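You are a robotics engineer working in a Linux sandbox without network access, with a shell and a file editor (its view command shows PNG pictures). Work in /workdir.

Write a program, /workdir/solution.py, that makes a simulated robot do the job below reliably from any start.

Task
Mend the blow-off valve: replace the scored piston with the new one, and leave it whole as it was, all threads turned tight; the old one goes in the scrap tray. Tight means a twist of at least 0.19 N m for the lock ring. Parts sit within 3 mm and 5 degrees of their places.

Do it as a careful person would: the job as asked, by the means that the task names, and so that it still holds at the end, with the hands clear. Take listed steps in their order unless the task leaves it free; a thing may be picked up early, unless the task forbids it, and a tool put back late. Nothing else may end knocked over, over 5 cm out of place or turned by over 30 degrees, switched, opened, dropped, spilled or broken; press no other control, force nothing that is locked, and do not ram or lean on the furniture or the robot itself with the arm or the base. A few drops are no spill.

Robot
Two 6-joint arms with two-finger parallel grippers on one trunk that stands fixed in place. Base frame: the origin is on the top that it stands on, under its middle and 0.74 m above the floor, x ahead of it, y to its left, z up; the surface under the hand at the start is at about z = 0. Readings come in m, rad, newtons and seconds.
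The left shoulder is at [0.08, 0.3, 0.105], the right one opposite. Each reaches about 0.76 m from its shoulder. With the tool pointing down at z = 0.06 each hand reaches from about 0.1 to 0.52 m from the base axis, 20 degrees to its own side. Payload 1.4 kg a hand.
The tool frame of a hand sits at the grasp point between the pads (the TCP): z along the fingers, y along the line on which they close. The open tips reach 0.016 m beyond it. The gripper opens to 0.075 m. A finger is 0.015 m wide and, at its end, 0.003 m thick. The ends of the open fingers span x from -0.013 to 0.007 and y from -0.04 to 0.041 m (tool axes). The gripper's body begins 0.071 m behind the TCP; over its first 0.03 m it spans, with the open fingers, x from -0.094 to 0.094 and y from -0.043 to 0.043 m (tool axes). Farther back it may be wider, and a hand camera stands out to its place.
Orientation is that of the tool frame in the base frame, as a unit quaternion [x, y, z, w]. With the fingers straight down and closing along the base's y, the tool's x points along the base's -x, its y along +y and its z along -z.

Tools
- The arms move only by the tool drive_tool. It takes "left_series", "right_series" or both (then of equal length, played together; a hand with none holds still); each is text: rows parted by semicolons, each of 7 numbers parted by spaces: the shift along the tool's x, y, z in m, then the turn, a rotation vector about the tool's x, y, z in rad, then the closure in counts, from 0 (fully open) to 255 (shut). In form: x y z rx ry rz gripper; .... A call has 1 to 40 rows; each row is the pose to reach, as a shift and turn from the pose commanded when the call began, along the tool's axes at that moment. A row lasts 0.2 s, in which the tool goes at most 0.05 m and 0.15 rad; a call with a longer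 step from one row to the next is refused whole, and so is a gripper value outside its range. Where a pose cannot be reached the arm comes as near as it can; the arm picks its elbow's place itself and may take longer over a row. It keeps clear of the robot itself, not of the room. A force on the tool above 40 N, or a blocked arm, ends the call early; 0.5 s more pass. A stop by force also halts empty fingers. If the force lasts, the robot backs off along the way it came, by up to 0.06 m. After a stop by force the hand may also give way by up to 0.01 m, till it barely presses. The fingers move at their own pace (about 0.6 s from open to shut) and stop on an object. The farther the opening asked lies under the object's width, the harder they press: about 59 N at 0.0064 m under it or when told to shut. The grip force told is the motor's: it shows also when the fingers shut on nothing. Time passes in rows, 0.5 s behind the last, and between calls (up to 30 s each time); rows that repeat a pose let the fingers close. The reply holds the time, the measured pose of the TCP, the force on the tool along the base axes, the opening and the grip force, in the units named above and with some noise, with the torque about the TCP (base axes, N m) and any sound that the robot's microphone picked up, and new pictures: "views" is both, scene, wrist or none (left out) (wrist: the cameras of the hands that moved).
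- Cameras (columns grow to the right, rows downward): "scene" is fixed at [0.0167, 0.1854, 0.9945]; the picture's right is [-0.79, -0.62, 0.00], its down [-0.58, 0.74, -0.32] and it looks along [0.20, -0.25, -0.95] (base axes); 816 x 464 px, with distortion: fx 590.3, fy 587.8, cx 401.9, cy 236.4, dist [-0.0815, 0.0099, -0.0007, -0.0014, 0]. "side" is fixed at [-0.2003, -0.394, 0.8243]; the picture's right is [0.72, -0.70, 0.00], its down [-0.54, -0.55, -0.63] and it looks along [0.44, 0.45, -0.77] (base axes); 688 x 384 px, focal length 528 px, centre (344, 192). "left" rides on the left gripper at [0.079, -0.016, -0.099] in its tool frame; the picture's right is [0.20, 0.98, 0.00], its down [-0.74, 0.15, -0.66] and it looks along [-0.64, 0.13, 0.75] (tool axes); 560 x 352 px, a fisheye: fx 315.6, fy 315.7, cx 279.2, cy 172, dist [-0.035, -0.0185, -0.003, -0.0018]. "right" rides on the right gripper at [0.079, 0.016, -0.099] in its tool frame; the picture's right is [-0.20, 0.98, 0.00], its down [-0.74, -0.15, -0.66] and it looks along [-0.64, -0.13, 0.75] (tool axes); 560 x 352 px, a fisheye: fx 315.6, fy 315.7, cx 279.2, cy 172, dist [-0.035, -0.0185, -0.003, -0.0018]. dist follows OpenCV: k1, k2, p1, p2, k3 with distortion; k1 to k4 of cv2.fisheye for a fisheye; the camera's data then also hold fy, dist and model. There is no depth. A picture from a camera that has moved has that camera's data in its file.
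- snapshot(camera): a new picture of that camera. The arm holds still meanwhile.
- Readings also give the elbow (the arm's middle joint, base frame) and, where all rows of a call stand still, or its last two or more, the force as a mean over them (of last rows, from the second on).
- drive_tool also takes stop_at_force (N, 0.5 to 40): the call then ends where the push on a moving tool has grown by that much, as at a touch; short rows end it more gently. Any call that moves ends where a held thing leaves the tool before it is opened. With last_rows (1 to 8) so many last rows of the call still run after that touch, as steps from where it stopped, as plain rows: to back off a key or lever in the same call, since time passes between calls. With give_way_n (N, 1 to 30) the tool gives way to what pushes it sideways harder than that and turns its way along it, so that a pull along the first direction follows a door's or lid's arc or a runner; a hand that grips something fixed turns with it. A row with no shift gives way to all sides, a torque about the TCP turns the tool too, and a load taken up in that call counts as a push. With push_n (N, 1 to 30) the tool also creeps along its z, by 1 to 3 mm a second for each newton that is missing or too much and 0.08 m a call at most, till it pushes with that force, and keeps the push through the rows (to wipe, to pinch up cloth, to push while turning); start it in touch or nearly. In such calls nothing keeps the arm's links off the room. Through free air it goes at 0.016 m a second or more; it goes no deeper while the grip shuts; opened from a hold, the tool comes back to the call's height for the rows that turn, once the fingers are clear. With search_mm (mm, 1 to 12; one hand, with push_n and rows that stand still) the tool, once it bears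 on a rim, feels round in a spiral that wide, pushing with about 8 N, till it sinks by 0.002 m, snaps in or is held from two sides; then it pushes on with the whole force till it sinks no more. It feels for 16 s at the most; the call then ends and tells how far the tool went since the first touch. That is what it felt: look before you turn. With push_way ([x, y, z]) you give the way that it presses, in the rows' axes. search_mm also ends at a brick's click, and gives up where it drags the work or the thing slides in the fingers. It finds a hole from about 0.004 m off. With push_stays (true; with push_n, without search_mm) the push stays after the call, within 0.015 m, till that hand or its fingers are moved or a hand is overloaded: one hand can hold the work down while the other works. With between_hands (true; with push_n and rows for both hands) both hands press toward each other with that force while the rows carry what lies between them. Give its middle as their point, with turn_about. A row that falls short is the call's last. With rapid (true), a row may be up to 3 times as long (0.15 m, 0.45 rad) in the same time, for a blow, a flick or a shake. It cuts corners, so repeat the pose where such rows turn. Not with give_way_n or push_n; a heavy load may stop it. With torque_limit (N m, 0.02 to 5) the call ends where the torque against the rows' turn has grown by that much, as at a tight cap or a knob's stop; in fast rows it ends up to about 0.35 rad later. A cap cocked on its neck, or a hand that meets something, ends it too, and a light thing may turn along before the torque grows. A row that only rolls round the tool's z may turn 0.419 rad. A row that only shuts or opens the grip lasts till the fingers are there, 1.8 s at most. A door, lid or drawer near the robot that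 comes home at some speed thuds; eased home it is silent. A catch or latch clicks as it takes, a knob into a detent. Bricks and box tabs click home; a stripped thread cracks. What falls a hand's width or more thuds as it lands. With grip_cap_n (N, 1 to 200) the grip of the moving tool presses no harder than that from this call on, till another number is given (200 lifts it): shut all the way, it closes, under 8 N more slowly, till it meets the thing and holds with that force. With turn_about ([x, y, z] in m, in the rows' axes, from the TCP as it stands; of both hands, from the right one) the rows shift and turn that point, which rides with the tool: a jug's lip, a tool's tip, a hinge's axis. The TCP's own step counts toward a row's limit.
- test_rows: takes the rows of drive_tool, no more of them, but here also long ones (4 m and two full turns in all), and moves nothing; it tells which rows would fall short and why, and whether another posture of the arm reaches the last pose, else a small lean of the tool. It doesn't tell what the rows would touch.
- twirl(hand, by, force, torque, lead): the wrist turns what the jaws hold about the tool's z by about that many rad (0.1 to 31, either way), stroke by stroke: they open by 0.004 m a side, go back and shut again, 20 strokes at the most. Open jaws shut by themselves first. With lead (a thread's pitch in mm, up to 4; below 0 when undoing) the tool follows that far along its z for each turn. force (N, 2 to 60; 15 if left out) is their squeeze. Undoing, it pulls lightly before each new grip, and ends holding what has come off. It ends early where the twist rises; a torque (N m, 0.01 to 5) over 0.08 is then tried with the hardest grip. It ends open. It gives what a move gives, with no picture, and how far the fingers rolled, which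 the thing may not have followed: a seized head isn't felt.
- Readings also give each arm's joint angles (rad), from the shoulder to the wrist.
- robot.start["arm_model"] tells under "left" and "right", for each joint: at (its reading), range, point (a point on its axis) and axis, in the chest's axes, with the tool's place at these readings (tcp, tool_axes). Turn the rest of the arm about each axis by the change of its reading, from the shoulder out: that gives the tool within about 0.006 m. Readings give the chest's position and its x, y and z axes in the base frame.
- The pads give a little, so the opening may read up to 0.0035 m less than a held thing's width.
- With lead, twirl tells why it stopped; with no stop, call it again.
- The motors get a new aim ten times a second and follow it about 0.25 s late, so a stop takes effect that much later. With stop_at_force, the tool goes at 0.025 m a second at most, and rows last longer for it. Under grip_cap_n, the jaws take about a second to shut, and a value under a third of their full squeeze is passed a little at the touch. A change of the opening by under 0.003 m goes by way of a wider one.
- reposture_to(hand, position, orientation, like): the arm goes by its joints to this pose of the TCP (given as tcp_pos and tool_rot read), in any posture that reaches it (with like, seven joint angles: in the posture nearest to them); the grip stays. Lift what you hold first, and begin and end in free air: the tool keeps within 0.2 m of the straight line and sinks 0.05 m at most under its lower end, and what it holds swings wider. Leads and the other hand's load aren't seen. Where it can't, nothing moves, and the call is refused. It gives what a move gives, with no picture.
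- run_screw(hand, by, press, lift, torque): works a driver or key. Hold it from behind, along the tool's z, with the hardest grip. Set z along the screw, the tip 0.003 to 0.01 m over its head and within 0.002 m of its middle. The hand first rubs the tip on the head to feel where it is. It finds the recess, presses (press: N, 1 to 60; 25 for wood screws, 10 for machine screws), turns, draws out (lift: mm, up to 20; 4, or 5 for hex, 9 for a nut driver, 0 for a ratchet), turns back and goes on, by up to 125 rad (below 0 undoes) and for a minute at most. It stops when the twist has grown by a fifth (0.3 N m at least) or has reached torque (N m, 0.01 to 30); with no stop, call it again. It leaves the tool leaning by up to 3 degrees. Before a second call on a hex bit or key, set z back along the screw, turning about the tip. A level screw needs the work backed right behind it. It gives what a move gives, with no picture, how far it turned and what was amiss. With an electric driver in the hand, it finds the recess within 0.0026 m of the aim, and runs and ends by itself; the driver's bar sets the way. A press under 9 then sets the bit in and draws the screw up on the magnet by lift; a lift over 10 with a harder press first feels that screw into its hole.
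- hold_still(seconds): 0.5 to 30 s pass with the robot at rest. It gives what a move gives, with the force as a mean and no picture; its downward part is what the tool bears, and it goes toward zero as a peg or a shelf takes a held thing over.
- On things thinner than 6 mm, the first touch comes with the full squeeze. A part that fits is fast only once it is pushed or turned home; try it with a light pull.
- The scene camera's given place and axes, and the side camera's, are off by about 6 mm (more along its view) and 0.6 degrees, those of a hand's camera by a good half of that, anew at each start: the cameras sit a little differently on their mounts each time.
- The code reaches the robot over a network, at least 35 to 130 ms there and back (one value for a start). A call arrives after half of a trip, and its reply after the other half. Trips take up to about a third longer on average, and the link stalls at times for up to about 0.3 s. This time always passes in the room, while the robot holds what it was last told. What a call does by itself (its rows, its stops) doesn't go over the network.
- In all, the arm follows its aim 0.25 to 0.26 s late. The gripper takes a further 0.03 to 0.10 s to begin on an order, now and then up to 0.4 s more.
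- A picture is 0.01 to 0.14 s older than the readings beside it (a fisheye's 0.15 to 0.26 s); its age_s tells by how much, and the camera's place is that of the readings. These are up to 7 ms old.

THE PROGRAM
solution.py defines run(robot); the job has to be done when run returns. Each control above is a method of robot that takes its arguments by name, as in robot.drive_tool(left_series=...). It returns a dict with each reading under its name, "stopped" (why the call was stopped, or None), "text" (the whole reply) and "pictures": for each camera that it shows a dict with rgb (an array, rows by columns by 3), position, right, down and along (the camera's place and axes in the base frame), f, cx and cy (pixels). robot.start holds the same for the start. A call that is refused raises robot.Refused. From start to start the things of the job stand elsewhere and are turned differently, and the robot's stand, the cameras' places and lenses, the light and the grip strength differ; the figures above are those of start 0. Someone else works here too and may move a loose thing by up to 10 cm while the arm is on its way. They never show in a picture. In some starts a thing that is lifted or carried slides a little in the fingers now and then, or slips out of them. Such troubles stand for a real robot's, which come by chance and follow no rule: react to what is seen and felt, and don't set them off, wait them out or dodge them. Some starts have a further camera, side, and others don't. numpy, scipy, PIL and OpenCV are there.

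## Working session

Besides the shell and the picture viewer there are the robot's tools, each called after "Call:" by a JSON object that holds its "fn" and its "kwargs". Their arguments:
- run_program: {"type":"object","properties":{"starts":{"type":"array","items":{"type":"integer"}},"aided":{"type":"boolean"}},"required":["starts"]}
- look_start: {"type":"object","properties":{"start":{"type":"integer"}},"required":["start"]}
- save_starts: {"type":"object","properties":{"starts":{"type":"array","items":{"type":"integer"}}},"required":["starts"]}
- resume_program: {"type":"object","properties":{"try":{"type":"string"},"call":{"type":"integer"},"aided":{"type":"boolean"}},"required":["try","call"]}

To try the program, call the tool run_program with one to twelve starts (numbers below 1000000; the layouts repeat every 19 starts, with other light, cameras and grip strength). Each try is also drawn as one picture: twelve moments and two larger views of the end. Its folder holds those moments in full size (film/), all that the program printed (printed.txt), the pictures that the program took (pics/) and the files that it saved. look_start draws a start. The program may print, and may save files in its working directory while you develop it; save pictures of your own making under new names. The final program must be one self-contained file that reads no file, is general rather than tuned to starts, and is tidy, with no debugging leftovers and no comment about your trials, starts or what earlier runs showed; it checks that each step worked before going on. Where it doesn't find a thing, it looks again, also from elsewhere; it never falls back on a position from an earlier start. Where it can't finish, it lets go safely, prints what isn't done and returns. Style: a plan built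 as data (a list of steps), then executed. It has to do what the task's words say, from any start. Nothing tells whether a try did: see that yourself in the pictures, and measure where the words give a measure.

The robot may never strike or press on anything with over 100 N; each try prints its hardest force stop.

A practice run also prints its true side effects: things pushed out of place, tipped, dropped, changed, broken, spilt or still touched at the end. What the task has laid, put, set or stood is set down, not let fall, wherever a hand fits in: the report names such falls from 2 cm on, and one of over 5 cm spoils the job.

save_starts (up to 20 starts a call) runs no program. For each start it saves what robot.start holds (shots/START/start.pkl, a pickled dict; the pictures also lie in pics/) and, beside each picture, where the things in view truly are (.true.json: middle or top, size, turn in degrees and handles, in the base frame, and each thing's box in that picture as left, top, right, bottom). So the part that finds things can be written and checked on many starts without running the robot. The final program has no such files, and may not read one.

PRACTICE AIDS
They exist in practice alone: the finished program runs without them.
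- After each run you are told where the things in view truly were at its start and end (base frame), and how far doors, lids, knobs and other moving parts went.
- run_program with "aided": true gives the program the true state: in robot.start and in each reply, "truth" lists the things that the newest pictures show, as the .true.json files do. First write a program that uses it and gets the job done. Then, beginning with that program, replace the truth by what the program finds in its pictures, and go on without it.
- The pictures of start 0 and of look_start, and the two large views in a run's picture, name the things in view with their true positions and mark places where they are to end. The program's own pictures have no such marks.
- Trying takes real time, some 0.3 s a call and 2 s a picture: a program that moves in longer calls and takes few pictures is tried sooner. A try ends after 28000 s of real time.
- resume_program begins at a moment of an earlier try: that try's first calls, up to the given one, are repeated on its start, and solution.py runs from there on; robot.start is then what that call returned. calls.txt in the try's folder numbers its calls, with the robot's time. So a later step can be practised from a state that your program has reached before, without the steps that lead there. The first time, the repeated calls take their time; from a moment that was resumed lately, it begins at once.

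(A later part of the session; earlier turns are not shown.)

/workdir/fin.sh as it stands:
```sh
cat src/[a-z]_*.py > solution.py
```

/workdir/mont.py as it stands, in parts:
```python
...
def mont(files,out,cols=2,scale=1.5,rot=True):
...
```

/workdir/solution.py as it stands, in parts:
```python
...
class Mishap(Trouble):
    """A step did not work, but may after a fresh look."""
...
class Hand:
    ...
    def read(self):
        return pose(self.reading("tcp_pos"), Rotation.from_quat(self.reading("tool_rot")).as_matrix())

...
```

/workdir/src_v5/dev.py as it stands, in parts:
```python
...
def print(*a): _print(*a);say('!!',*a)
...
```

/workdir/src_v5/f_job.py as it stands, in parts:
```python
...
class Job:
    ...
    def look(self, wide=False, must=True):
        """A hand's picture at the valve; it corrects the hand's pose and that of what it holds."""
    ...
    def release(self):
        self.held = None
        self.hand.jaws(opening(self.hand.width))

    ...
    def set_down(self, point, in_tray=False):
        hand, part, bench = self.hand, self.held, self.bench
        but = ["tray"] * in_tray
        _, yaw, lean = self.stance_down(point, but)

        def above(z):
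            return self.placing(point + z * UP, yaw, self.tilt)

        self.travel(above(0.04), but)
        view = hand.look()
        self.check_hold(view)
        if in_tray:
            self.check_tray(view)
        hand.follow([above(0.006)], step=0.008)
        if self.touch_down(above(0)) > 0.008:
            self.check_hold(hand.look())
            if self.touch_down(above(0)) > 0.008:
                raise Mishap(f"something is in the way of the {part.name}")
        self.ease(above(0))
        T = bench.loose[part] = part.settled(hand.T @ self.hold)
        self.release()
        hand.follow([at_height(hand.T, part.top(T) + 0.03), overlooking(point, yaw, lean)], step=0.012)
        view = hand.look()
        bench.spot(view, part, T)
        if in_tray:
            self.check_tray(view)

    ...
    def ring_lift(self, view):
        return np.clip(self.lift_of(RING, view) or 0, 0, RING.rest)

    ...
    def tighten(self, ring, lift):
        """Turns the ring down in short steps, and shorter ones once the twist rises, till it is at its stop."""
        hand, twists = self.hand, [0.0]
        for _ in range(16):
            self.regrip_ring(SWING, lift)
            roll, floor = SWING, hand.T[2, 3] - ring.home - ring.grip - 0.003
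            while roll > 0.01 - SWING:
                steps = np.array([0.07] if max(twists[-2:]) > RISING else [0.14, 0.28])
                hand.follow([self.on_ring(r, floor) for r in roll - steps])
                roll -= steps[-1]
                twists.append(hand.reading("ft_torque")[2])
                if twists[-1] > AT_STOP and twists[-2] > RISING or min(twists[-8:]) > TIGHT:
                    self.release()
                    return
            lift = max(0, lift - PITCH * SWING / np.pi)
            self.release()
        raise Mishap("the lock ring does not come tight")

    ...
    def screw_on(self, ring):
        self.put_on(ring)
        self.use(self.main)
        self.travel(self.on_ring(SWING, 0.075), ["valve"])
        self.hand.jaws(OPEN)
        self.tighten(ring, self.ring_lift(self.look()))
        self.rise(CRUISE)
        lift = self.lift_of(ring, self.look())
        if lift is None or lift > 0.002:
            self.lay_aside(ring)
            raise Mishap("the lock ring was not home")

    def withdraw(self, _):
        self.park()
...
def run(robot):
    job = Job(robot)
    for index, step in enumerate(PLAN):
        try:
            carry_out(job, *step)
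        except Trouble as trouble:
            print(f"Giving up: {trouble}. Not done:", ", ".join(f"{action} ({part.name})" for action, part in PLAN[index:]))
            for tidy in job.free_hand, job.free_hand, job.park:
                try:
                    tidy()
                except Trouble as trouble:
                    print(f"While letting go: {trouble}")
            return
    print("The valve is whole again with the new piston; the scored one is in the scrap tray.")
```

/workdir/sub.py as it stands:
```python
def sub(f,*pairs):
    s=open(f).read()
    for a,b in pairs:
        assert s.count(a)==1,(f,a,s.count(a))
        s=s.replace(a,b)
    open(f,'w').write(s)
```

View /workdir/runs/022_start75/film.png

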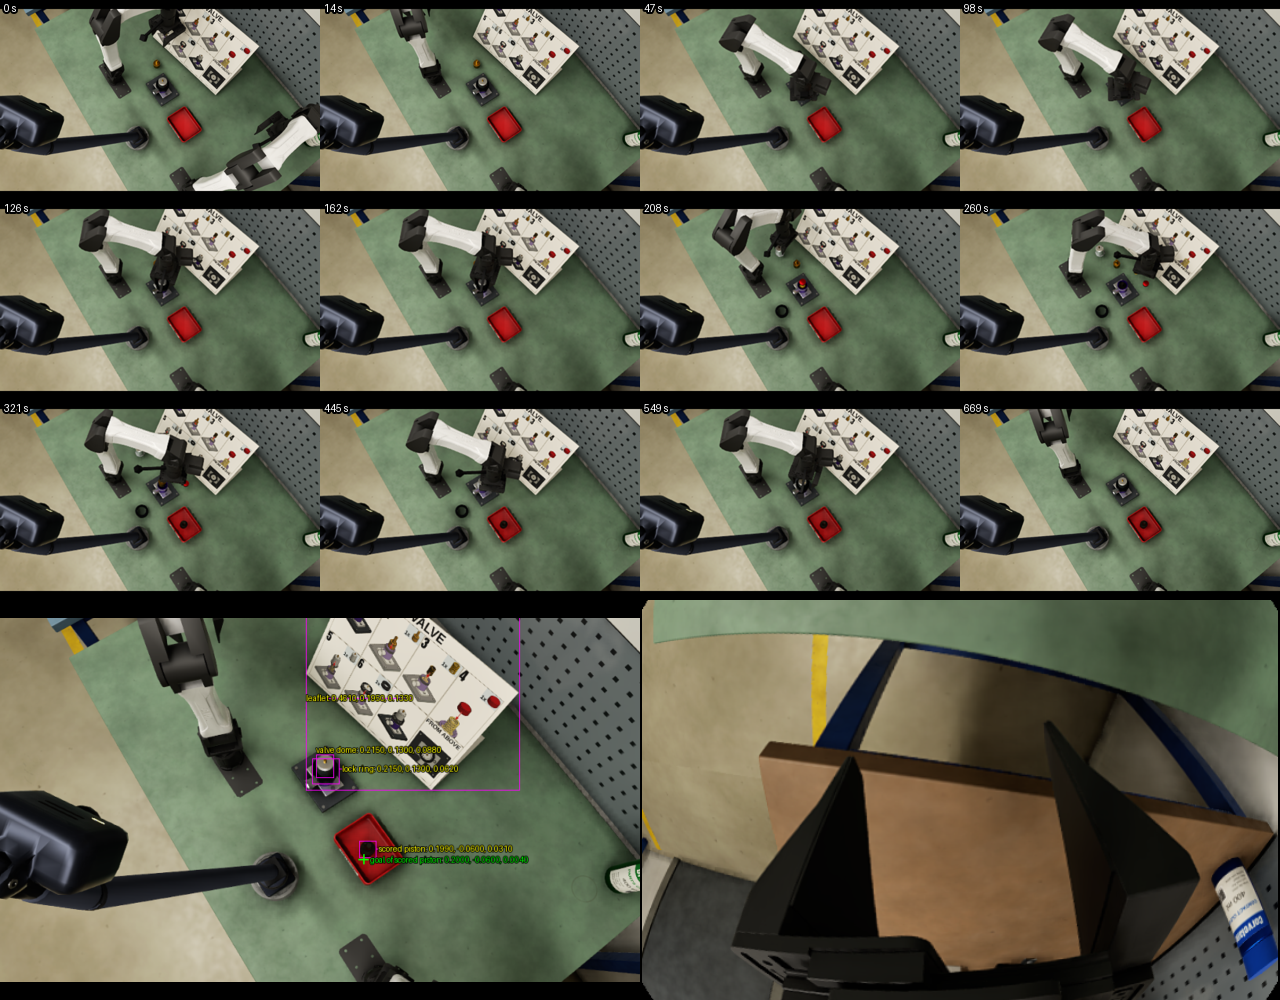

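```bash
cd /workdir && ls runs/022_start69/pics | grep png | head -100 | tr '\n' ' '; cat mont.py | head -20
```

```text
000_left.png 000_right.png 000_scene.png 000_side.png 007_scene.png 008_scene.png 012_left.png 013_left.png 015_left.png 018_left.png 020_left.png 024_left.png 026_left.png 029_left.png 039_left.png 049_left.png 059_left.png 061_left.png 064_left.png 074_left.png 076_left.png 086_left.png 096_left.png 098_left.png 103_left.png 105_left.png 108_left.png 114_left.png 118_left.png 120_left.png 122_left.png 124_left.png 127_left.png 129_left.png 131_left.png 139_left.png 143_left.png 145_left.png 147_left.png 149_left.png 152_left.png 159_left.png 163_left.png 165_left.png 167_left.png 169_left.png 172_left.png 179_left.png 185_right.png 186_right.png 189_right.png 191_right.png 193_right.png 196_right.png 199_right.png 201_right.png 203_right.png 205_right.png 213_right.png 218_left.png 222_left.png 224_left.png 226_left.png 229_left.png 232_left.png 234_left.png 237_left.png 239_left.png 244_left.png 249_left.png 252_left.png 255_left.png 257_left.png 259_left.png 263_left.png 265_left.png 268_left.png 270_left.png 272_left.png 275_left.png 279_left.png 283_left.png 286_left.png 288_left.png 290_left.png 293_left.png 295_left.png 297_left.png 302_left.png 305_left.png 308_left.png 310_left.png 312_left.png 315_left.png 318_left.png 320_left.png 322_left.png 324_left.png 326_left.png 329_left.png import sys,cv2,numpy as np,glob,os
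def mont(files,out,cols=2,scale=1.5,rot=True):
    ims=[]
    for f in files:
        im=cv2.imread(f) if isinstance(f,str) else f
        if isinstance(f,str) and rot and ('left' in f or 'right' in f): im=im[::-1,::-1].copy()
        im=cv2.resize(im,(int(560*scale),int(352*scale)),interpolation=cv2.INTER_CUBIC)
        if isinstance(f,str): cv2.putText(im,os.path.basename(f)[:-4],(5,20),0,0.6,(0,255,255),2)
        ims.append(im)
    while len(ims)%cols: ims.append(ims[0]*0)
    cv2.imwrite(out,np.vstack([np.hstack(ims[i:i+cols]) for i in range(0,len(ims),cols)]))
if __name__=='__main__':
    d=sys.argv[1]; cols=int(sys.argv[2]); sc=float(sys.argv[3])
    fs=[]
    for p in sys.argv[4:]: fs+=sorted(glob.glob(f'{d}/pics/{p}*.png'))
    mont(fs,'v/m.png',cols,sc)
```

```bash
cd /workdir && python3 mont.py runs/022_start69 3 1.1 012 015 018 114 120 131 && cp v/m.png v/m1.png && ls runs/022_start69/pics | grep png | tail -30 | tr '\n' ' '
```

```text
312_left.png 315_left.png 318_left.png 320_left.png 322_left.png 324_left.png 326_left.png 329_left.png 333_left.png 336_left.png 340_left.png 342_left.png 344_left.png 347_left.png 349_left.png 351_left.png 353_left.png 355_left.png 357_left.png 363_left.png 367_left.png 370_left.png 372_left.png 388_left.png 404_left.png 420_left.png 436_left.png 451_left.png 467_left.png 483_left.png 
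```

View /workdir/v/m1.png

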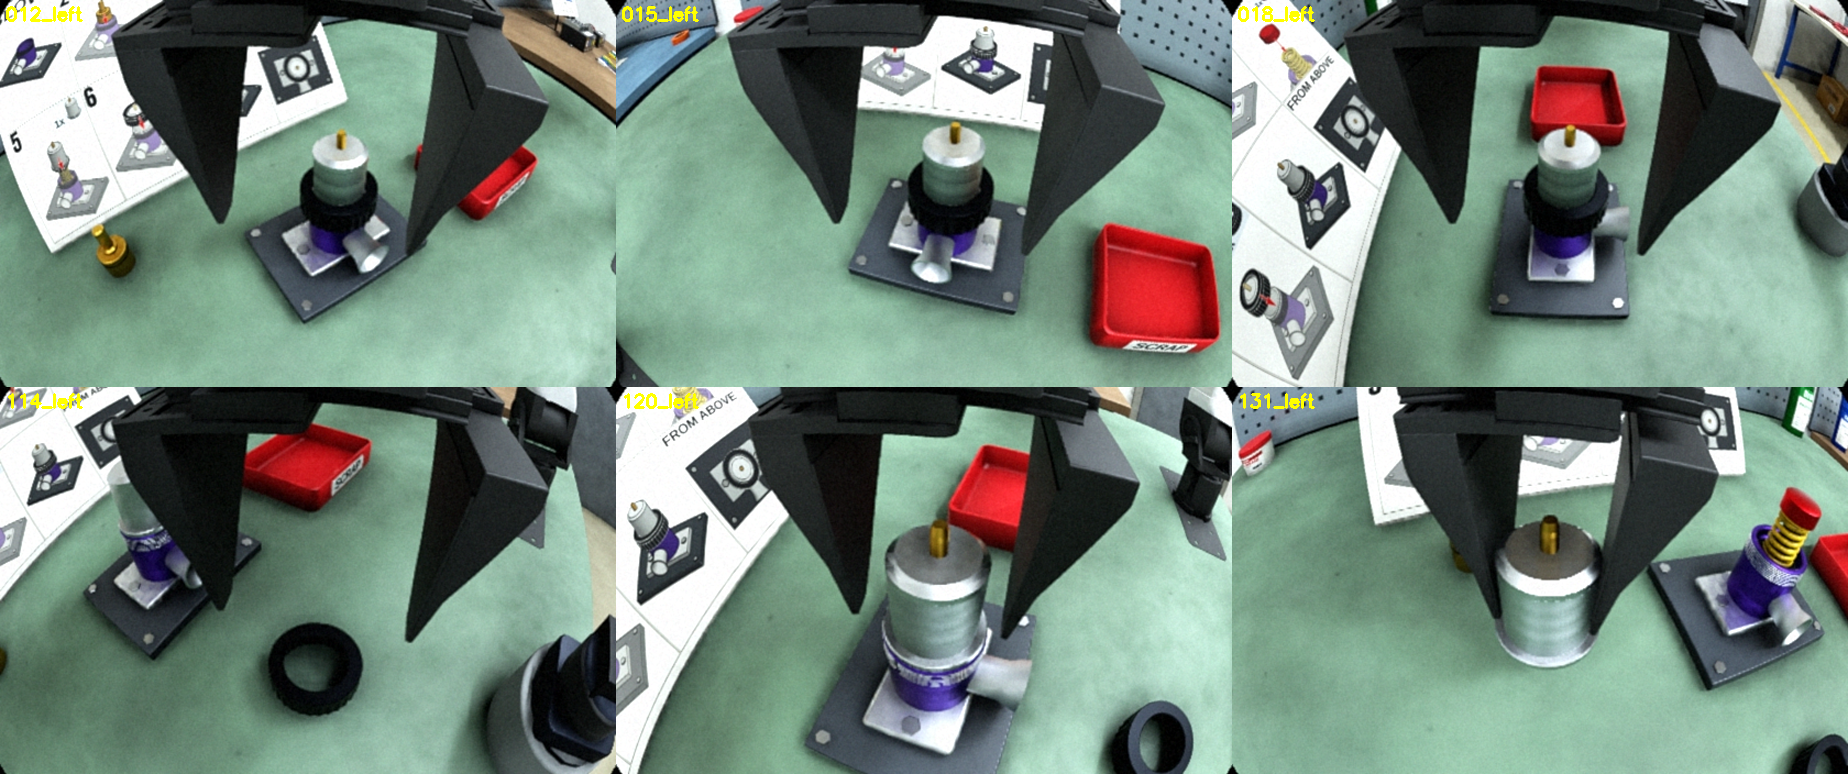

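```bash
cd /workdir && python3 - <<'E'
import glob,cv2,numpy as np
from mont import mont
ims=[]
for s in range(69,81):
    f=sorted(glob.glob(f'runs/022_start{s}/pics/*.png'))[-1]
    im=cv2.imread(f)[::-1,::-1].copy();cv2.putText(im,str(s),(5,20),0,0.7,(0,255,255),2);ims.append(im)
mont(ims,'v/m.png',4,0.85)
E
```

```text
(no output)
```

View /workdir/v/m.png

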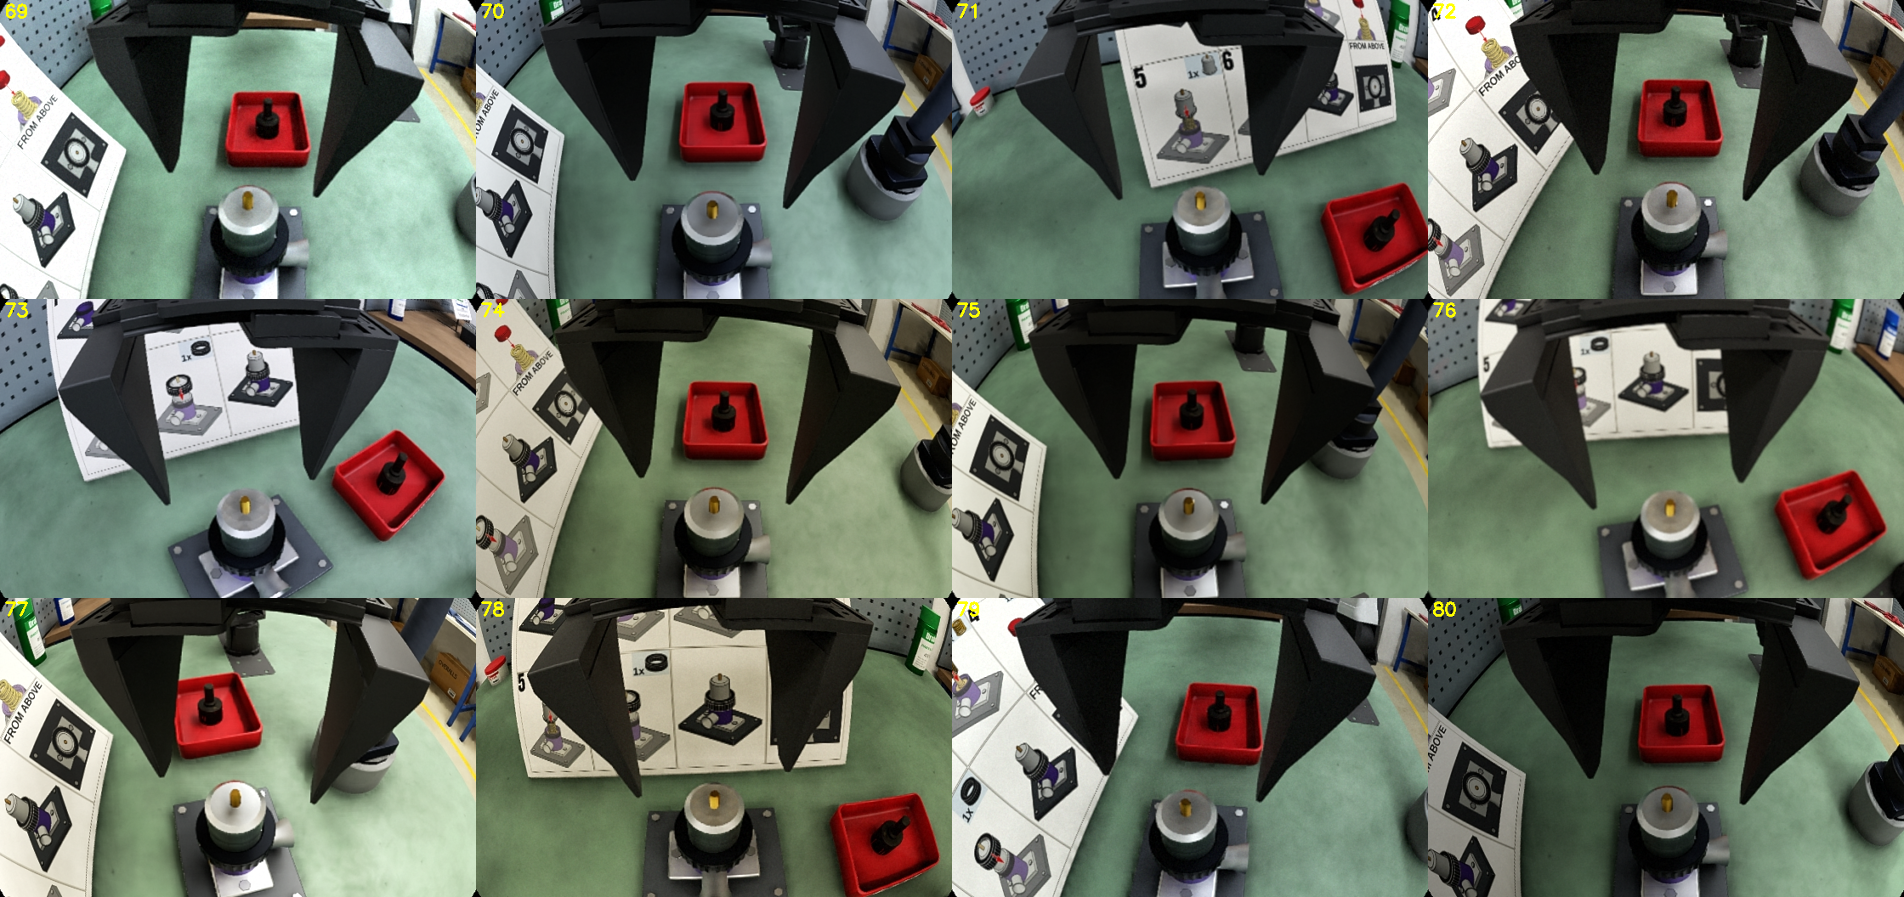

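```bash
cd /workdir && python3 - <<'E'
from sub import sub
sub('src/f_job.py',
('''till it is at its stop."""
        hand, twists''','''till it is at its stop.
        Returns the last twist."""
        hand, twists'''),
('''                    self.release()
                    return
            lift = max''','''                    self.release()
                    return twists[-1]
            lift = max'''),
('''        self.tighten(ring, self.ring_lift(self.look()))
''','''        twist = self.tighten(ring, self.ring_lift(self.look()))
'''),
('''            raise Mishap("the lock ring was not home")
''','''            raise Mishap("the lock ring was not home")
        print(f"The lock ring is home, at a twist of {twist:.2f} N m as read.")
'''),
('''        except Trouble as trouble:
            print(f"Giving up''','''        except Exception as trouble:
            print(f"Giving up'''),
('''                except Trouble as trouble:
                    print(f"While letting''','''                except Exception as trouble:
                    print(f"While letting'''),
)
E
sh fin.sh && python3 und.py solution.py && tail -32 solution.py && diff final_v1.py solution.py | head -50
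```

```text
set()
    ("put_on", DOME),
    ("screw_on", RING),
    ("withdraw", RING),
]
ATTEMPTS = 6


def carry_out(job, action, part):
    for attempt in range(ATTEMPTS):
        try:
            if attempt:
                job.recover(part)
            return getattr(job, action)(part)
        except Mishap as mishap:
            print(f"{action} ({part.name}): {mishap}")
    raise Trouble(f"{ATTEMPTS} attempts failed")


def run(robot):
    job = Job(robot)
    for index, step in enumerate(PLAN):
        try:
            carry_out(job, *step)
        except Exception as trouble:
            print(f"Giving up: {trouble}. Not done:", ", ".join(f"{action} ({part.name})" for action, part in PLAN[index:]))
            for tidy in job.free_hand, job.free_hand, job.park:
                try:
                    tidy()
                except Exception as trouble:
                    print(f"While letting go: {trouble}")
            return
    print("The valve is whole again with the new piston; the scored one is in the scrap tray.")
1401c1401,1402
<         """Turns the ring down in short steps, and shorter ones once the twist rises, till it is at its stop."""
---
>         """Turns the ring down in short steps, and shorter ones once the twist rises, till it is at its stop.
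>         Returns the last twist."""
1413c1414
<                     return
---
>                     return twists[-1]
1492c1493
<         self.tighten(ring, self.ring_lift(self.look()))
---
>         twist = self.tighten(ring, self.ring_lift(self.look()))
1497a1499
>         print(f"The lock ring is home, at a twist of {twist:.2f} N m as read.")
1557c1559
<         except Trouble as trouble:
---
>         except Exception as trouble:
1562c1564
<                 except Trouble as trouble:
---
>                 except Exception as trouble:
```

Call:
{"fn": "run_program", "kwargs": {"starts": [81,82,83,84,85,86,87,1001,1002,1003,1004,1005], "aided": false}}

```text
start 81: the program ran to its end; ended at 671 s after 417 calls; force stops 0; side effects: none; picture: runs/023_start81/film.png
truly, at the start (base frame, m): new piston middle [0.143, 0.118, 0.027], turned -168.0 degrees; valve dome middle [0.265, 0.13, 0.088], turned -90.0 degrees; lock ring middle [0.265, 0.13, 0.062], turned -90.0 degrees; scrap top [0.25, -0.06, 0.004], turned -90.0 degrees; leaflet middle [0.531, 0.139, 0.133], turned -88.0 degrees; scrap tray middle [0.25, -0.06, 0.015], turned -90.0 degrees; aerosol can middle [0.68, -0.43, 0.098], turned -76.0 degrees
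truly, at the end (base frame, m): new piston middle [0.265, 0.13, 0.057], turned -142.0 degrees; valve dome middle [0.265, 0.13, 0.088], turned -93.0 degrees; lock ring middle [0.265, 0.13, 0.062], turned -132.0 degrees; scored piston middle [0.256, -0.059, 0.031], turned -117.0 degrees; scrap top [0.25, -0.06, 0.004], turned -90.0 degrees
The lock ring is home, at a twist of 0.79 N m as read.
The valve is whole again with the new piston; the scored one is in the scrap tray.

start 82: the program ran to its end; ended at 703 s after 409 calls; force stops 0; side effects: none; picture: runs/023_start82/film.png
truly, at the start (base frame, m): new piston middle [0.149, 0.136, 0.027], turned -44.0 degrees; valve dome middle [0.215, 0.03, 0.088], turned -90.0 degrees; lock ring middle [0.215, 0.03, 0.062], turned -90.0 degrees; scrap top [0.2, -0.16, 0.004], turned -90.0 degrees; scrap tray middle [0.2, -0.16, 0.015], turned -90.0 degrees; leaflet middle [0.494, 0.047, 0.133], turned -91.0 degrees; aerosol can middle [0.63, -0.53, 0.098], turned -76.0 degrees; sealed tub middle [0.63, 0.58, 0.025], turned -104.0 degrees
truly, at the end (base frame, m): new piston middle [0.215, 0.03, 0.057], turned -43.0 degrees; valve dome middle [0.215, 0.031, 0.088], turned -89.0 degrees; lock ring middle [0.215, 0.03, 0.062], turned -133.0 degrees; scored piston middle [0.203, -0.162, 0.031], turned 1.0 degrees; scrap top [0.2, -0.16, 0.004], turned -90.0 degrees; scrap tray middle [0.2, -0.16, 0.015], turned -90.0 degrees
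screw_on (lock ring): the lock ring does not sit in its place
The lock ring is home, at a twist of 0.73 N m as read.
The valve is whole again with the new piston; the scored one is in the scrap tray.

start 83: the program ran to its end; ended at 773 s after 466 calls; force stops 0; side effects: none; picture: runs/023_start83/film.png
truly, at the start (base frame, m): new piston middle [0.408, 0.214, 0.027], turned -144.0 degrees; valve dome middle [0.315, 0.13, 0.088], turned -90.0 degrees; lock ring middle [0.315, 0.13, 0.062], turned -90.0 degrees; scrap top [0.3, -0.06, 0.004], turned -90.0 degrees; leaflet middle [0.585, 0.181, 0.133], turned -94.0 degrees; scrap tray middle [0.3, -0.06, 0.015], turned -90.0 degrees; aerosol can middle [0.73, -0.43, 0.098], turned -76.0 degrees
truly, at the end (base frame, m): new piston middle [0.315, 0.13, 0.057], turned -165.0 degrees; valve dome middle [0.315, 0.13, 0.088], turned -92.0 degrees; lock ring middle [0.315, 0.13, 0.062], turned -137.0 degrees; scored piston middle [0.301, -0.06, 0.031], turned -61.0 degrees; scrap top [0.3, -0.06, 0.004], turned -90.0 degrees
put_on (dome): the dome slid in the fingers
The lock ring is home, at a twist of 0.66 N m as read.
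The valve is whole again with the new piston; the scored one is in the scrap tray.

start 84: the program ran to its end; ended at 679 s after 408 calls; force stops 0; side effects: none; picture: runs/023_start84/film.png
truly, at the start (base frame, m): new piston middle [0.363, 0.029, 0.027], turned -30.0 degrees; valve dome middle [0.265, 0.08, 0.088], turned -90.0 degrees; lock ring middle [0.265, 0.08, 0.062], turned -90.0 degrees; scrap top [0.25, -0.11, 0.004], turned -90.0 degrees; leaflet middle [0.532, 0.154, 0.133], turned -83.0 degrees; scrap tray middle [0.25, -0.11, 0.015], turned -90.0 degrees; aerosol can middle [0.68, -0.48, 0.098], turned -76.0 degrees; sealed tub middle [0.68, 0.63, 0.025], turned -104.0 degrees
truly, at the end (base frame, m): new piston middle [0.265, 0.08, 0.057], turned -35.0 degrees; valve dome middle [0.265, 0.081, 0.088], turned -90.0 degrees; lock ring middle [0.265, 0.08, 0.062], turned -134.0 degrees; scored piston middle [0.248, -0.109, 0.031], turned -177.0 degrees; scrap top [0.25, -0.11, 0.004], turned -90.0 degrees
The lock ring is home, at a twist of 0.87 N m as read.
The valve is whole again with the new piston; the scored one is in the scrap tray.

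start 85: the program ran to its end; ended at 865 s after 500 calls; force stops 0; side effects: none; picture: runs/023_start85/film.png
truly, at the start (base frame, m): new piston middle [0.328, 0.117, 0.027], turned -143.0 degrees; valve dome middle [0.315, -0.07, 0.088], turned -90.0 degrees; lock ring middle [0.315, -0.07, 0.062], turned -90.0 degrees; scrap top [0.3, -0.26, 0.004], turned -90.0 degrees; scrap tray middle [0.3, -0.26, 0.015], turned -90.0 degrees; leaflet middle [0.541, -0.071, 0.133], turned -86.0 degrees; sealed tub middle [0.73, 0.48, 0.025], turned -104.0 degrees
truly, at the end (base frame, m): new piston middle [0.315, -0.07, 0.057], turned 96.0 degrees; piston spring middle [0.315, -0.07, 0.072], turned -91.0 degrees; spring seat middle [0.315, -0.07, 0.093], turned -90.0 degrees; valve dome middle [0.315, -0.071, 0.088], turned -91.0 degrees; lock ring middle [0.315, -0.07, 0.062], turned -143.0 degrees; scored piston middle [0.301, -0.258, 0.031], turned -1.0 degrees; scrap top [0.303, -0.275, 0.004], turned -100.0 degrees; scrap tray middle [0.303, -0.275, 0.015], turned -100.0 degrees
scrap (scored piston): stopped in row 12 (right hand): the held thing left the tool; the commanded pose is now the measured one
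The lock ring is home, at a twist of 0.60 N m as read.
The valve is whole again with the new piston; the scored one is in the scrap tray.

start 86: the program ran to its end; ended at 690 s after 414 calls; force stops 0; side effects: none; picture: runs/023_start86/film.png
truly, at the start (base frame, m): new piston middle [0.14, 0.243, 0.027], turned 153.0 degrees; valve dome middle [0.315, 0.08, 0.088], turned -90.0 degrees; lock ring middle [0.315, 0.08, 0.062], turned -90.0 degrees; scrap top [0.3, -0.11, 0.004], turned -90.0 degrees; scrap tray middle [0.3, -0.11, 0.015], turned -90.0 degrees; leaflet middle [0.544, 0.092, 0.133], turned -95.0 degrees; aerosol can middle [0.73, -0.48, 0.098], turned -76.0 degrees
truly, at the end (base frame, m): new piston middle [0.315, 0.08, 0.057], turned 120.0 degrees; valve dome middle [0.315, 0.08, 0.088], turned -90.0 degrees; lock ring middle [0.315, 0.08, 0.062], turned -134.0 degrees; scored piston middle [0.3, -0.11, 0.031], turned -5.0 degrees; scrap top [0.3, -0.11, 0.004], turned -90.0 degrees
The lock ring is home, at a twist of 0.64 N m as read.
The valve is whole again with the new piston; the scored one is in the scrap tray.

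start 87: the program ran to its end; ended at 715 s after 438 calls; force stops 0; side effects: none; picture: runs/023_start87/film.png
truly, at the start (base frame, m): new piston middle [0.12, 0.151, 0.027], turned -87.0 degrees; valve dome middle [0.315, 0.08, 0.088], turned -90.0 degrees; lock ring middle [0.315, 0.08, 0.062], turned -90.0 degrees; scrap top [0.3, -0.11, 0.004], turned -90.0 degrees; leaflet middle [0.556, 0.156, 0.133], turned -94.0 degrees; scrap tray middle [0.3, -0.11, 0.015], turned -90.0 degrees; aerosol can middle [0.73, -0.48, 0.098], turned -76.0 degrees
truly, at the end (base frame, m): new piston middle [0.315, 0.08, 0.057], turned -97.0 degrees; valve dome middle [0.315, 0.08, 0.088], turned -90.0 degrees; lock ring middle [0.315, 0.08, 0.062], turned -134.0 degrees; scored piston middle [0.299, -0.104, 0.031], turned -8.0 degrees; scrap top [0.3, -0.11, 0.004], turned -90.0 degrees
lay_aside (spring): the spring slid in the fingers
The lock ring is home, at a twist of 0.76 N m as read.
The valve is whole again with the new piston; the scored one is in the scrap tray.

start 1001: the program ran to its end; ended at 682 s after 423 calls; force stops 0; side effects: none; picture: runs/023_start1001/film.png
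truly, at the start (base frame, m): new piston middle [0.102, -0.018, 0.027], turned -1.0 degrees; valve dome middle [0.215, 0.08, 0.088], turned -90.0 degrees; lock ring middle [0.215, 0.08, 0.062], turned -90.0 degrees; scrap top [0.2, -0.11, 0.004], turned -90.0 degrees; leaflet middle [0.469, 0.131, 0.133], turned -76.0 degrees; scrap tray middle [0.2, -0.11, 0.015], turned -90.0 degrees; aerosol can middle [0.63, -0.48, 0.098], turned -76.0 degrees
truly, at the end (base frame, m): new piston middle [0.215, 0.08, 0.057], turned 10.0 degrees; valve dome middle [0.215, 0.08, 0.088], turned -90.0 degrees; lock ring middle [0.215, 0.08, 0.062], turned -131.0 degrees; scored piston middle [0.202, -0.11, 0.031], turned -56.0 degrees; scrap top [0.2, -0.11, 0.004], turned -90.0 degrees
The lock ring is home, at a twist of 0.63 N m as read.
The valve is whole again with the new piston; the scored one is in the scrap tray.

start 1002: the program ran to its end; ended at 733 s after 422 calls; force stops 0; side effects: none; picture: runs/023_start1002/film.png
truly, at the start (base frame, m): new piston middle [0.182, 0.112, 0.027], turned -13.0 degrees; valve dome middle [0.265, -0.02, 0.088], turned -90.0 degrees; lock ring middle [0.265, -0.02, 0.062], turned -90.0 degrees; scrap top [0.25, -0.21, 0.004], turned -90.0 degrees; leaflet middle [0.498, -0.154, 0.133], turned -80.0 degrees; scrap tray middle [0.25, -0.21, 0.015], turned -90.0 degrees; sealed tub middle [0.68, 0.53, 0.025], turned -104.0 degrees; aerosol can middle [0.68, -0.58, 0.098], turned -76.0 degrees
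truly, at the end (base frame, m): new piston middle [0.265, -0.02, 0.057], turned -102.0 degrees; valve dome middle [0.265, -0.021, 0.088], turned -90.0 degrees; lock ring middle [0.265, -0.02, 0.062], turned -136.0 degrees; scored piston middle [0.253, -0.206, 0.031], turned -119.0 degrees; scrap top [0.25, -0.21, 0.004], turned -90.0 degrees; scrap tray middle [0.25, -0.21, 0.015], turned -90.0 degrees
The lock ring is home, at a twist of 0.79 N m as read.
The valve is whole again with the new piston; the scored one is in the scrap tray.

start 1003: the program ran to its end; ended at 699 s after 421 calls; force stops 0; side effects: none; picture: runs/023_start1003/film.png
truly, at the start (base frame, m): new piston middle [0.158, 0.195, 0.027], turned 27.0 degrees; valve dome middle [0.215, 0.08, 0.088], turned -90.0 degrees; lock ring middle [0.215, 0.08, 0.062], turned -90.0 degrees; scrap top [0.2, -0.11, 0.004], turned -90.0 degrees; leaflet middle [0.477, 0.054, 0.133], turned -106.0 degrees; scrap tray middle [0.2, -0.11, 0.015], turned -90.0 degrees; aerosol can middle [0.63, -0.48, 0.098], turned -76.0 degrees; sealed tub middle [0.63, 0.63, 0.025], turned -104.0 degrees
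truly, at the end (base frame, m): new piston middle [0.215, 0.08, 0.057], turned -19.0 degrees; valve dome middle [0.215, 0.081, 0.088], turned -91.0 degrees; lock ring middle [0.215, 0.08, 0.062], turned -135.0 degrees; scored piston middle [0.206, -0.109, 0.031], turned -122.0 degrees; scrap top [0.2, -0.11, 0.004], turned -90.0 degrees; scrap tray middle [0.2, -0.11, 0.015], turned -90.0 degrees
The lock ring is home, at a twist of 0.77 N m as read.
The valve is whole again with the new piston; the scored one is in the scrap tray.

start 1004: the program ran to its end; ended at 753 s after 435 calls; force stops 0; side effects: none; picture: runs/023_start1004/film.png
truly, at the start (base frame, m): new piston middle [0.333, 0.179, 0.027], turned -119.0 degrees; valve dome middle [0.315, -0.07, 0.088], turned -90.0 degrees; lock ring middle [0.315, -0.07, 0.062], turned -90.0 degrees; scrap top [0.3, -0.26, 0.004], turned -90.0 degrees; scrap tray middle [0.3, -0.26, 0.015], turned -90.0 degrees; leaflet middle [0.56, -0.151, 0.133], turned -101.0 degrees; sealed tub middle [0.73, 0.48, 0.025], turned -104.0 degrees
truly, at the end (base frame, m): new piston middle [0.315, -0.07, 0.057], turned 107.0 degrees; piston spring middle [0.315, -0.07, 0.072], turned -84.0 degrees; spring seat middle [0.314, -0.07, 0.093], turned -141.0 degrees; valve dome middle [0.314, -0.07, 0.088], turned -90.0 degrees; lock ring middle [0.315, -0.07, 0.062], turned -134.0 degrees; scored piston middle [0.302, -0.256, 0.031], turned -123.0 degrees; scrap top [0.3, -0.26, 0.004], turned -90.0 degrees; scrap tray middle [0.3, -0.26, 0.015], turned -90.0 degrees
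put_on (spring): the spring is not where it should be
The lock ring is home, at a twist of 0.57 N m as read.
The valve is whole again with the new piston; the scored one is in the scrap tray.

start 1005: the program ran to its end; ended at 675 s after 289 calls; force stops 0; side effects: none; picture: runs/023_start1005/film.png
truly, at the start (base frame, m): new piston middle [0.22, 0.021, 0.027], turned -80.0 degrees; valve dome middle [0.315, 0.08, 0.088], turned -90.0 degrees; lock ring middle [0.315, 0.08, 0.062], turned -90.0 degrees; scrap top [0.3, -0.11, 0.004], turned -90.0 degrees; scrap tray middle [0.3, -0.11, 0.015], turned -90.0 degrees; leaflet middle [0.58, 0.058, 0.133], turned -93.0 degrees; aerosol can middle [0.73, -0.48, 0.098], turned -76.0 degrees
truly, at the end (base frame, m): new piston middle [0.315, 0.08, 0.057], turned -59.0 degrees; piston spring middle [0.315, 0.08, 0.072], turned -89.0 degrees; spring seat middle [0.066, -0.008, 0.008], turned -126.0 degrees; valve dome middle [0.168, 0.115, 0.031], turned -111.0 degrees; lock ring middle [0.323, 0.245, 0.01], turned -105.0 degrees; scored piston middle [0.301, -0.105, 0.031], turned 165.0 degrees; scrap top [0.3, -0.11, 0.004], turned -90.0 degrees
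put_on (spring seat): the spring seat is not where it should be
put_on (spring seat): the right hand fell short
put_on (spring seat): the left hand fell short
put_on (spring seat): the spring seat is not where it should be
put_on (spring seat): the right hand fell short
put_on (spring seat): the right hand fell short
Giving up: 6 attempts failed. Not done: put_on (spring seat), put_on (dome), screw_on (lock ring), withdraw (lock ring)
```

View /workdir/runs/023_start1005/film.png

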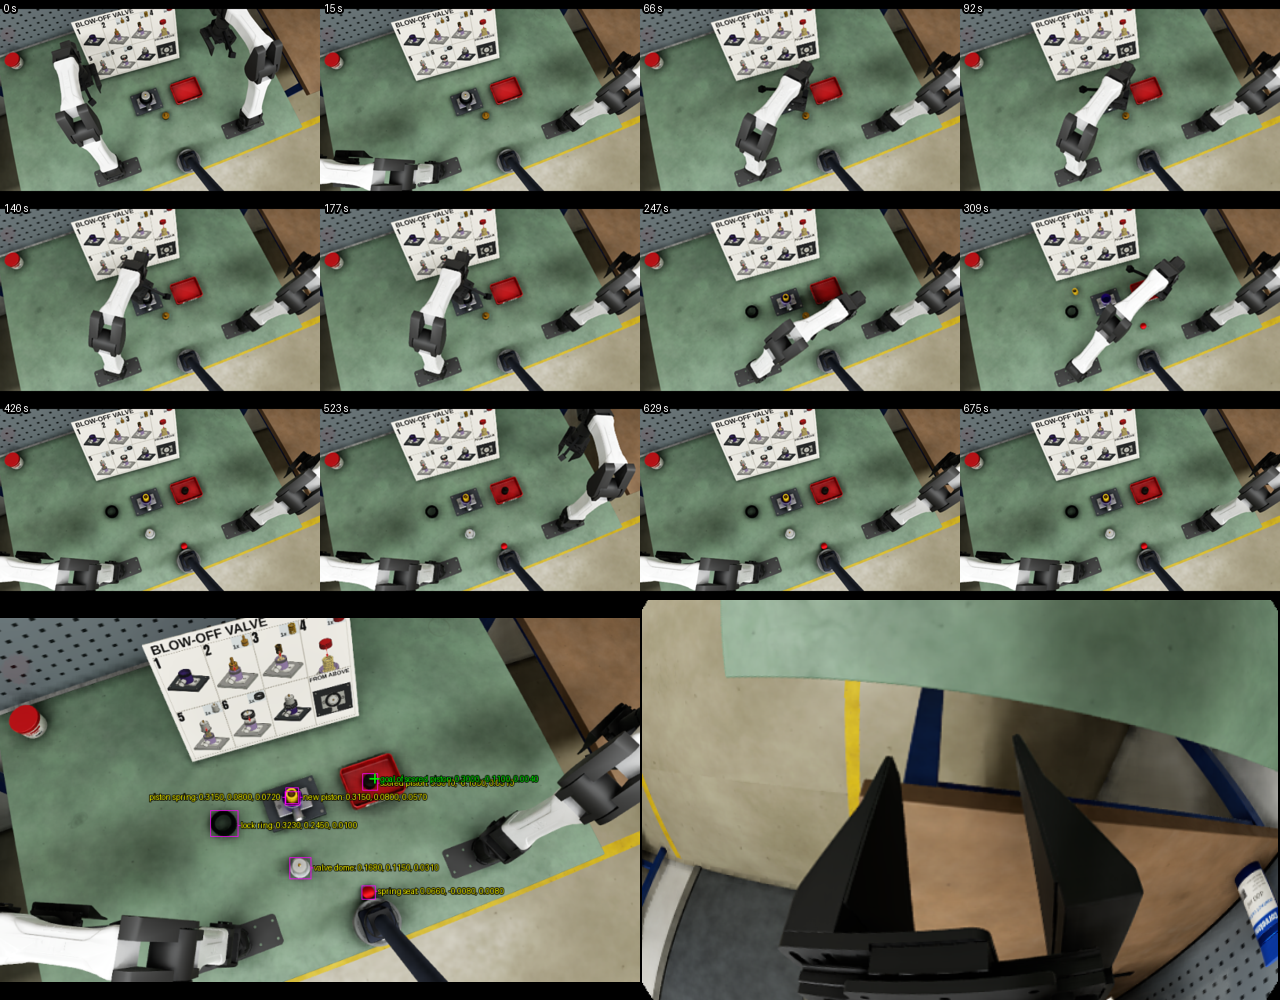

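View /workdir/runs/023_start85/film.png

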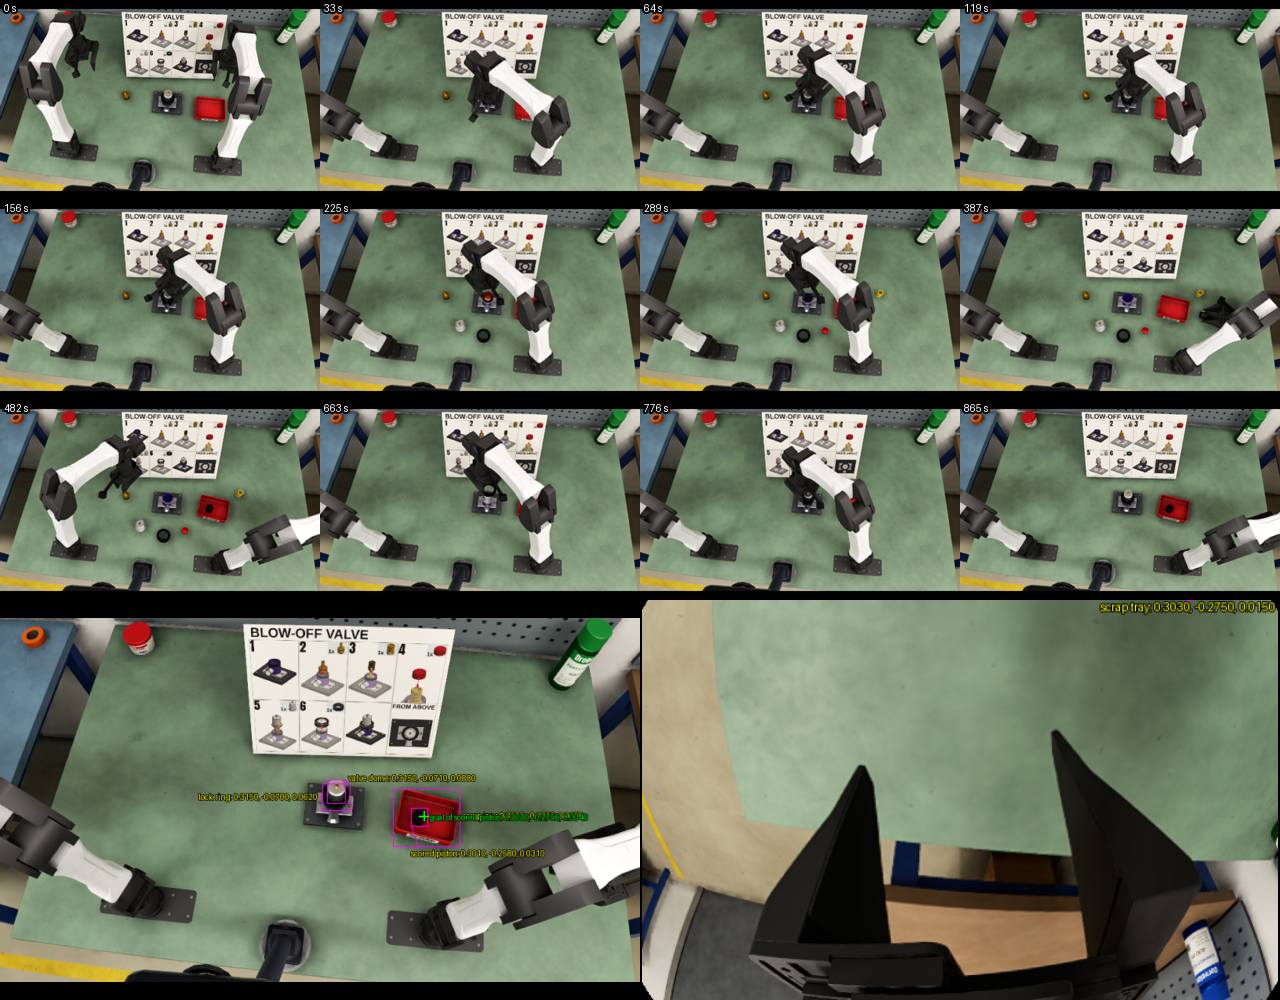

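```bash
cd /workdir; ls runs/023_start1005/pics | grep png | tr '\n' ' '; echo; tail -75 runs/023_start1005/calls.txt | tr '\n' ';'; echo; ls runs/023_start85/pics | grep png | tr '\n' ' '
```

```text
000_left.png 000_right.png 000_scene.png 000_side.png 007_scene.png 008_scene.png 012_left.png 013_left.png 015_left.png 018_left.png 020_left.png 024_left.png 026_left.png 029_left.png 039_left.png 041_left.png 052_left.png 054_left.png 066_left.png 069_left.png 079_left.png 081_left.png 091_left.png 101_left.png 106_left.png 108_left.png 111_left.png 119_left.png 122_left.png 124_left.png 127_left.png 129_left.png 131_left.png 139_left.png 143_left.png 145_left.png 147_left.png 149_left.png 152_left.png 159_left.png 163_left.png 165_left.png 167_left.png 169_left.png 172_left.png 179_left.png 183_left.png 185_left.png 187_left.png 189_left.png 192_left.png 199_left.png 203_left.png 206_left.png 208_left.png 210_left.png 213_left.png 216_left.png 218_left.png 222_left.png 224_left.png 228_left.png 233_left.png 236_left.png 239_left.png 241_left.png 243_left.png 247_left.png 249_left.png 251_left.png 253_left.png 255_left.png 257_left.png 261_left.png 265_left.png 268_left.png 271_scene.png 275_right.png 276_right.png 278_right.png 281_right.png 283_right.png 286_scene.png 290_left.png 297_right.png 306_scene.png 310_left.png 317_right.png 320_scene.png 323_scene.png 327_left.png 
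215 389.7 s snapshot;216 391.9 s drive_tool;217 391.9 s snapshot;218 394.1 s drive_tool;219 394.2 s snapshot;220 396.8 s drive_tool;221 396.8 s snapshot;222 398.2 s drive_tool;223 399.2 s drive_tool;224 400.8 s drive_tool;225 400.9 s snapshot;226 406.8 s drive_tool;227 407.8 s drive_tool;228 407.9 s snapshot;229 409.1 s drive_tool;230 412.1 s drive_tool;231 412.1 s snapshot;232 421.1 s drive_tool;233 426.1 s drive_tool;234 426.2 s snapshot;235 428.1 s drive_tool;236 436.9 s drive_tool;237 439.7 s drive_tool;238 439.8 s snapshot;239 440.0 s snapshot;240 444.1 s drive_tool;241 444.1 s snapshot;242 449.7 s drive_tool;243 449.8 s snapshot;244 453.9 s drive_tool;245 454.0 s snapshot;246 460.4 s drive_tool;247 468.7 s drive_tool;248 468.8 s snapshot;249 478.4 s drive_tool;250 483.2 s drive_tool;251 484.0 s drive_tool;252 484.1 s snapshot;253 493.7 s drive_tool;254 498.5 s drive_tool;255 507.4 s drive_tool;256 512.1 s drive_tool;257 513.1 s drive_tool;258 513.2 s snapshot;259 522.7 s drive_tool;260 527.5 s drive_tool;261 536.2 s drive_tool;262 539.8 s drive_tool;263 548.6 s drive_tool;264 553.2 s drive_tool;265 553.3 s snapshot;266 563.3 s drive_tool;267 568.3 s drive_tool;268 569.1 s drive_tool;269 569.2 s snapshot;270 578.8 s drive_tool;271 583.6 s drive_tool;272 592.4 s drive_tool;273 597.2 s drive_tool;274 598.0 s drive_tool;275 598.0 s snapshot;276 607.6 s drive_tool;277 612.4 s drive_tool;278 612.5 s snapshot;279 620.3 s drive_tool;280 628.9 s drive_tool;281 629.0 s snapshot;282 639.1 s drive_tool;283 643.9 s drive_tool;284 644.7 s drive_tool;285 644.8 s snapshot;286 654.1 s drive_tool;287 659.0 s drive_tool;288 666.3 s drive_tool;289 674.9 s drive_tool;
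000_left.png 000_right.png 000_scene.png 000_side.png 007_scene.png 008_scene.png 012_right.png 013_right.png 015_right.png 018_right.png 020_right.png 024_right.png 026_right.png 029_right.png 039_right.png 049_right.png 059_right.png 069_right.png 079_right.png 089_right.png 094_right.png 096_right.png 099_right.png 105_right.png 109_right.png 111_right.png 113_right.png 116_right.png 118_right.png 126_right.png 129_right.png 132_right.png 134_right.png 136_right.png 138_right.png 141_right.png 147_right.png 151_right.png 153_right.png 155_right.png 157_right.png 159_right.png 162_right.png 169_right.png 173_right.png 175_right.png 177_right.png 179_right.png 184_scene.png 187_right.png 191_right.png 193_right.png 195_right.png 197_right.png 200_right.png 208_right.png 211_right.png 214_right.png 219_right.png 223_right.png 227_right.png 232_right.png 237_right.png 243_right.png 250_right.png 253_right.png 256_right.png 258_right.png 260_right.png 264_right.png 270_right.png 276_left.png 277_left.png 279_left.png 281_left.png 283_left.png 286_left.png 290_left.png 292_left.png 294_left.png 297_left.png 300_left.png 302_left.png 304_left.png 307_left.png 312_left.png 316_left.png 322_right.png 325_right.png 327_right.png 329_right.png 332_right.png 334_right.png 337_right.png 339_right.png 341_right.png 345_right.png 348_right.png 351_right.png 353_right.png 355_right.png 359_right.png 361_right.png 364_right.png 368_right.png 371_right.png 374_right.png 376_right.png 378_right.png 380_right.png 384_right.png 386_right.png 388_right.png 391_right.png 395_right.png 398_right.png 401_right.png 403_right.png 405_right.png 409_right.png 412_right.png 414_right.png 416_right.png 422_right.png 426_right.png 429_right.png 431_right.png 434_right.png 449_right.png 451_right.png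 467_right.png 482_right.png 498_right.png 513_right.png 529_right.png 545_right.png 
```

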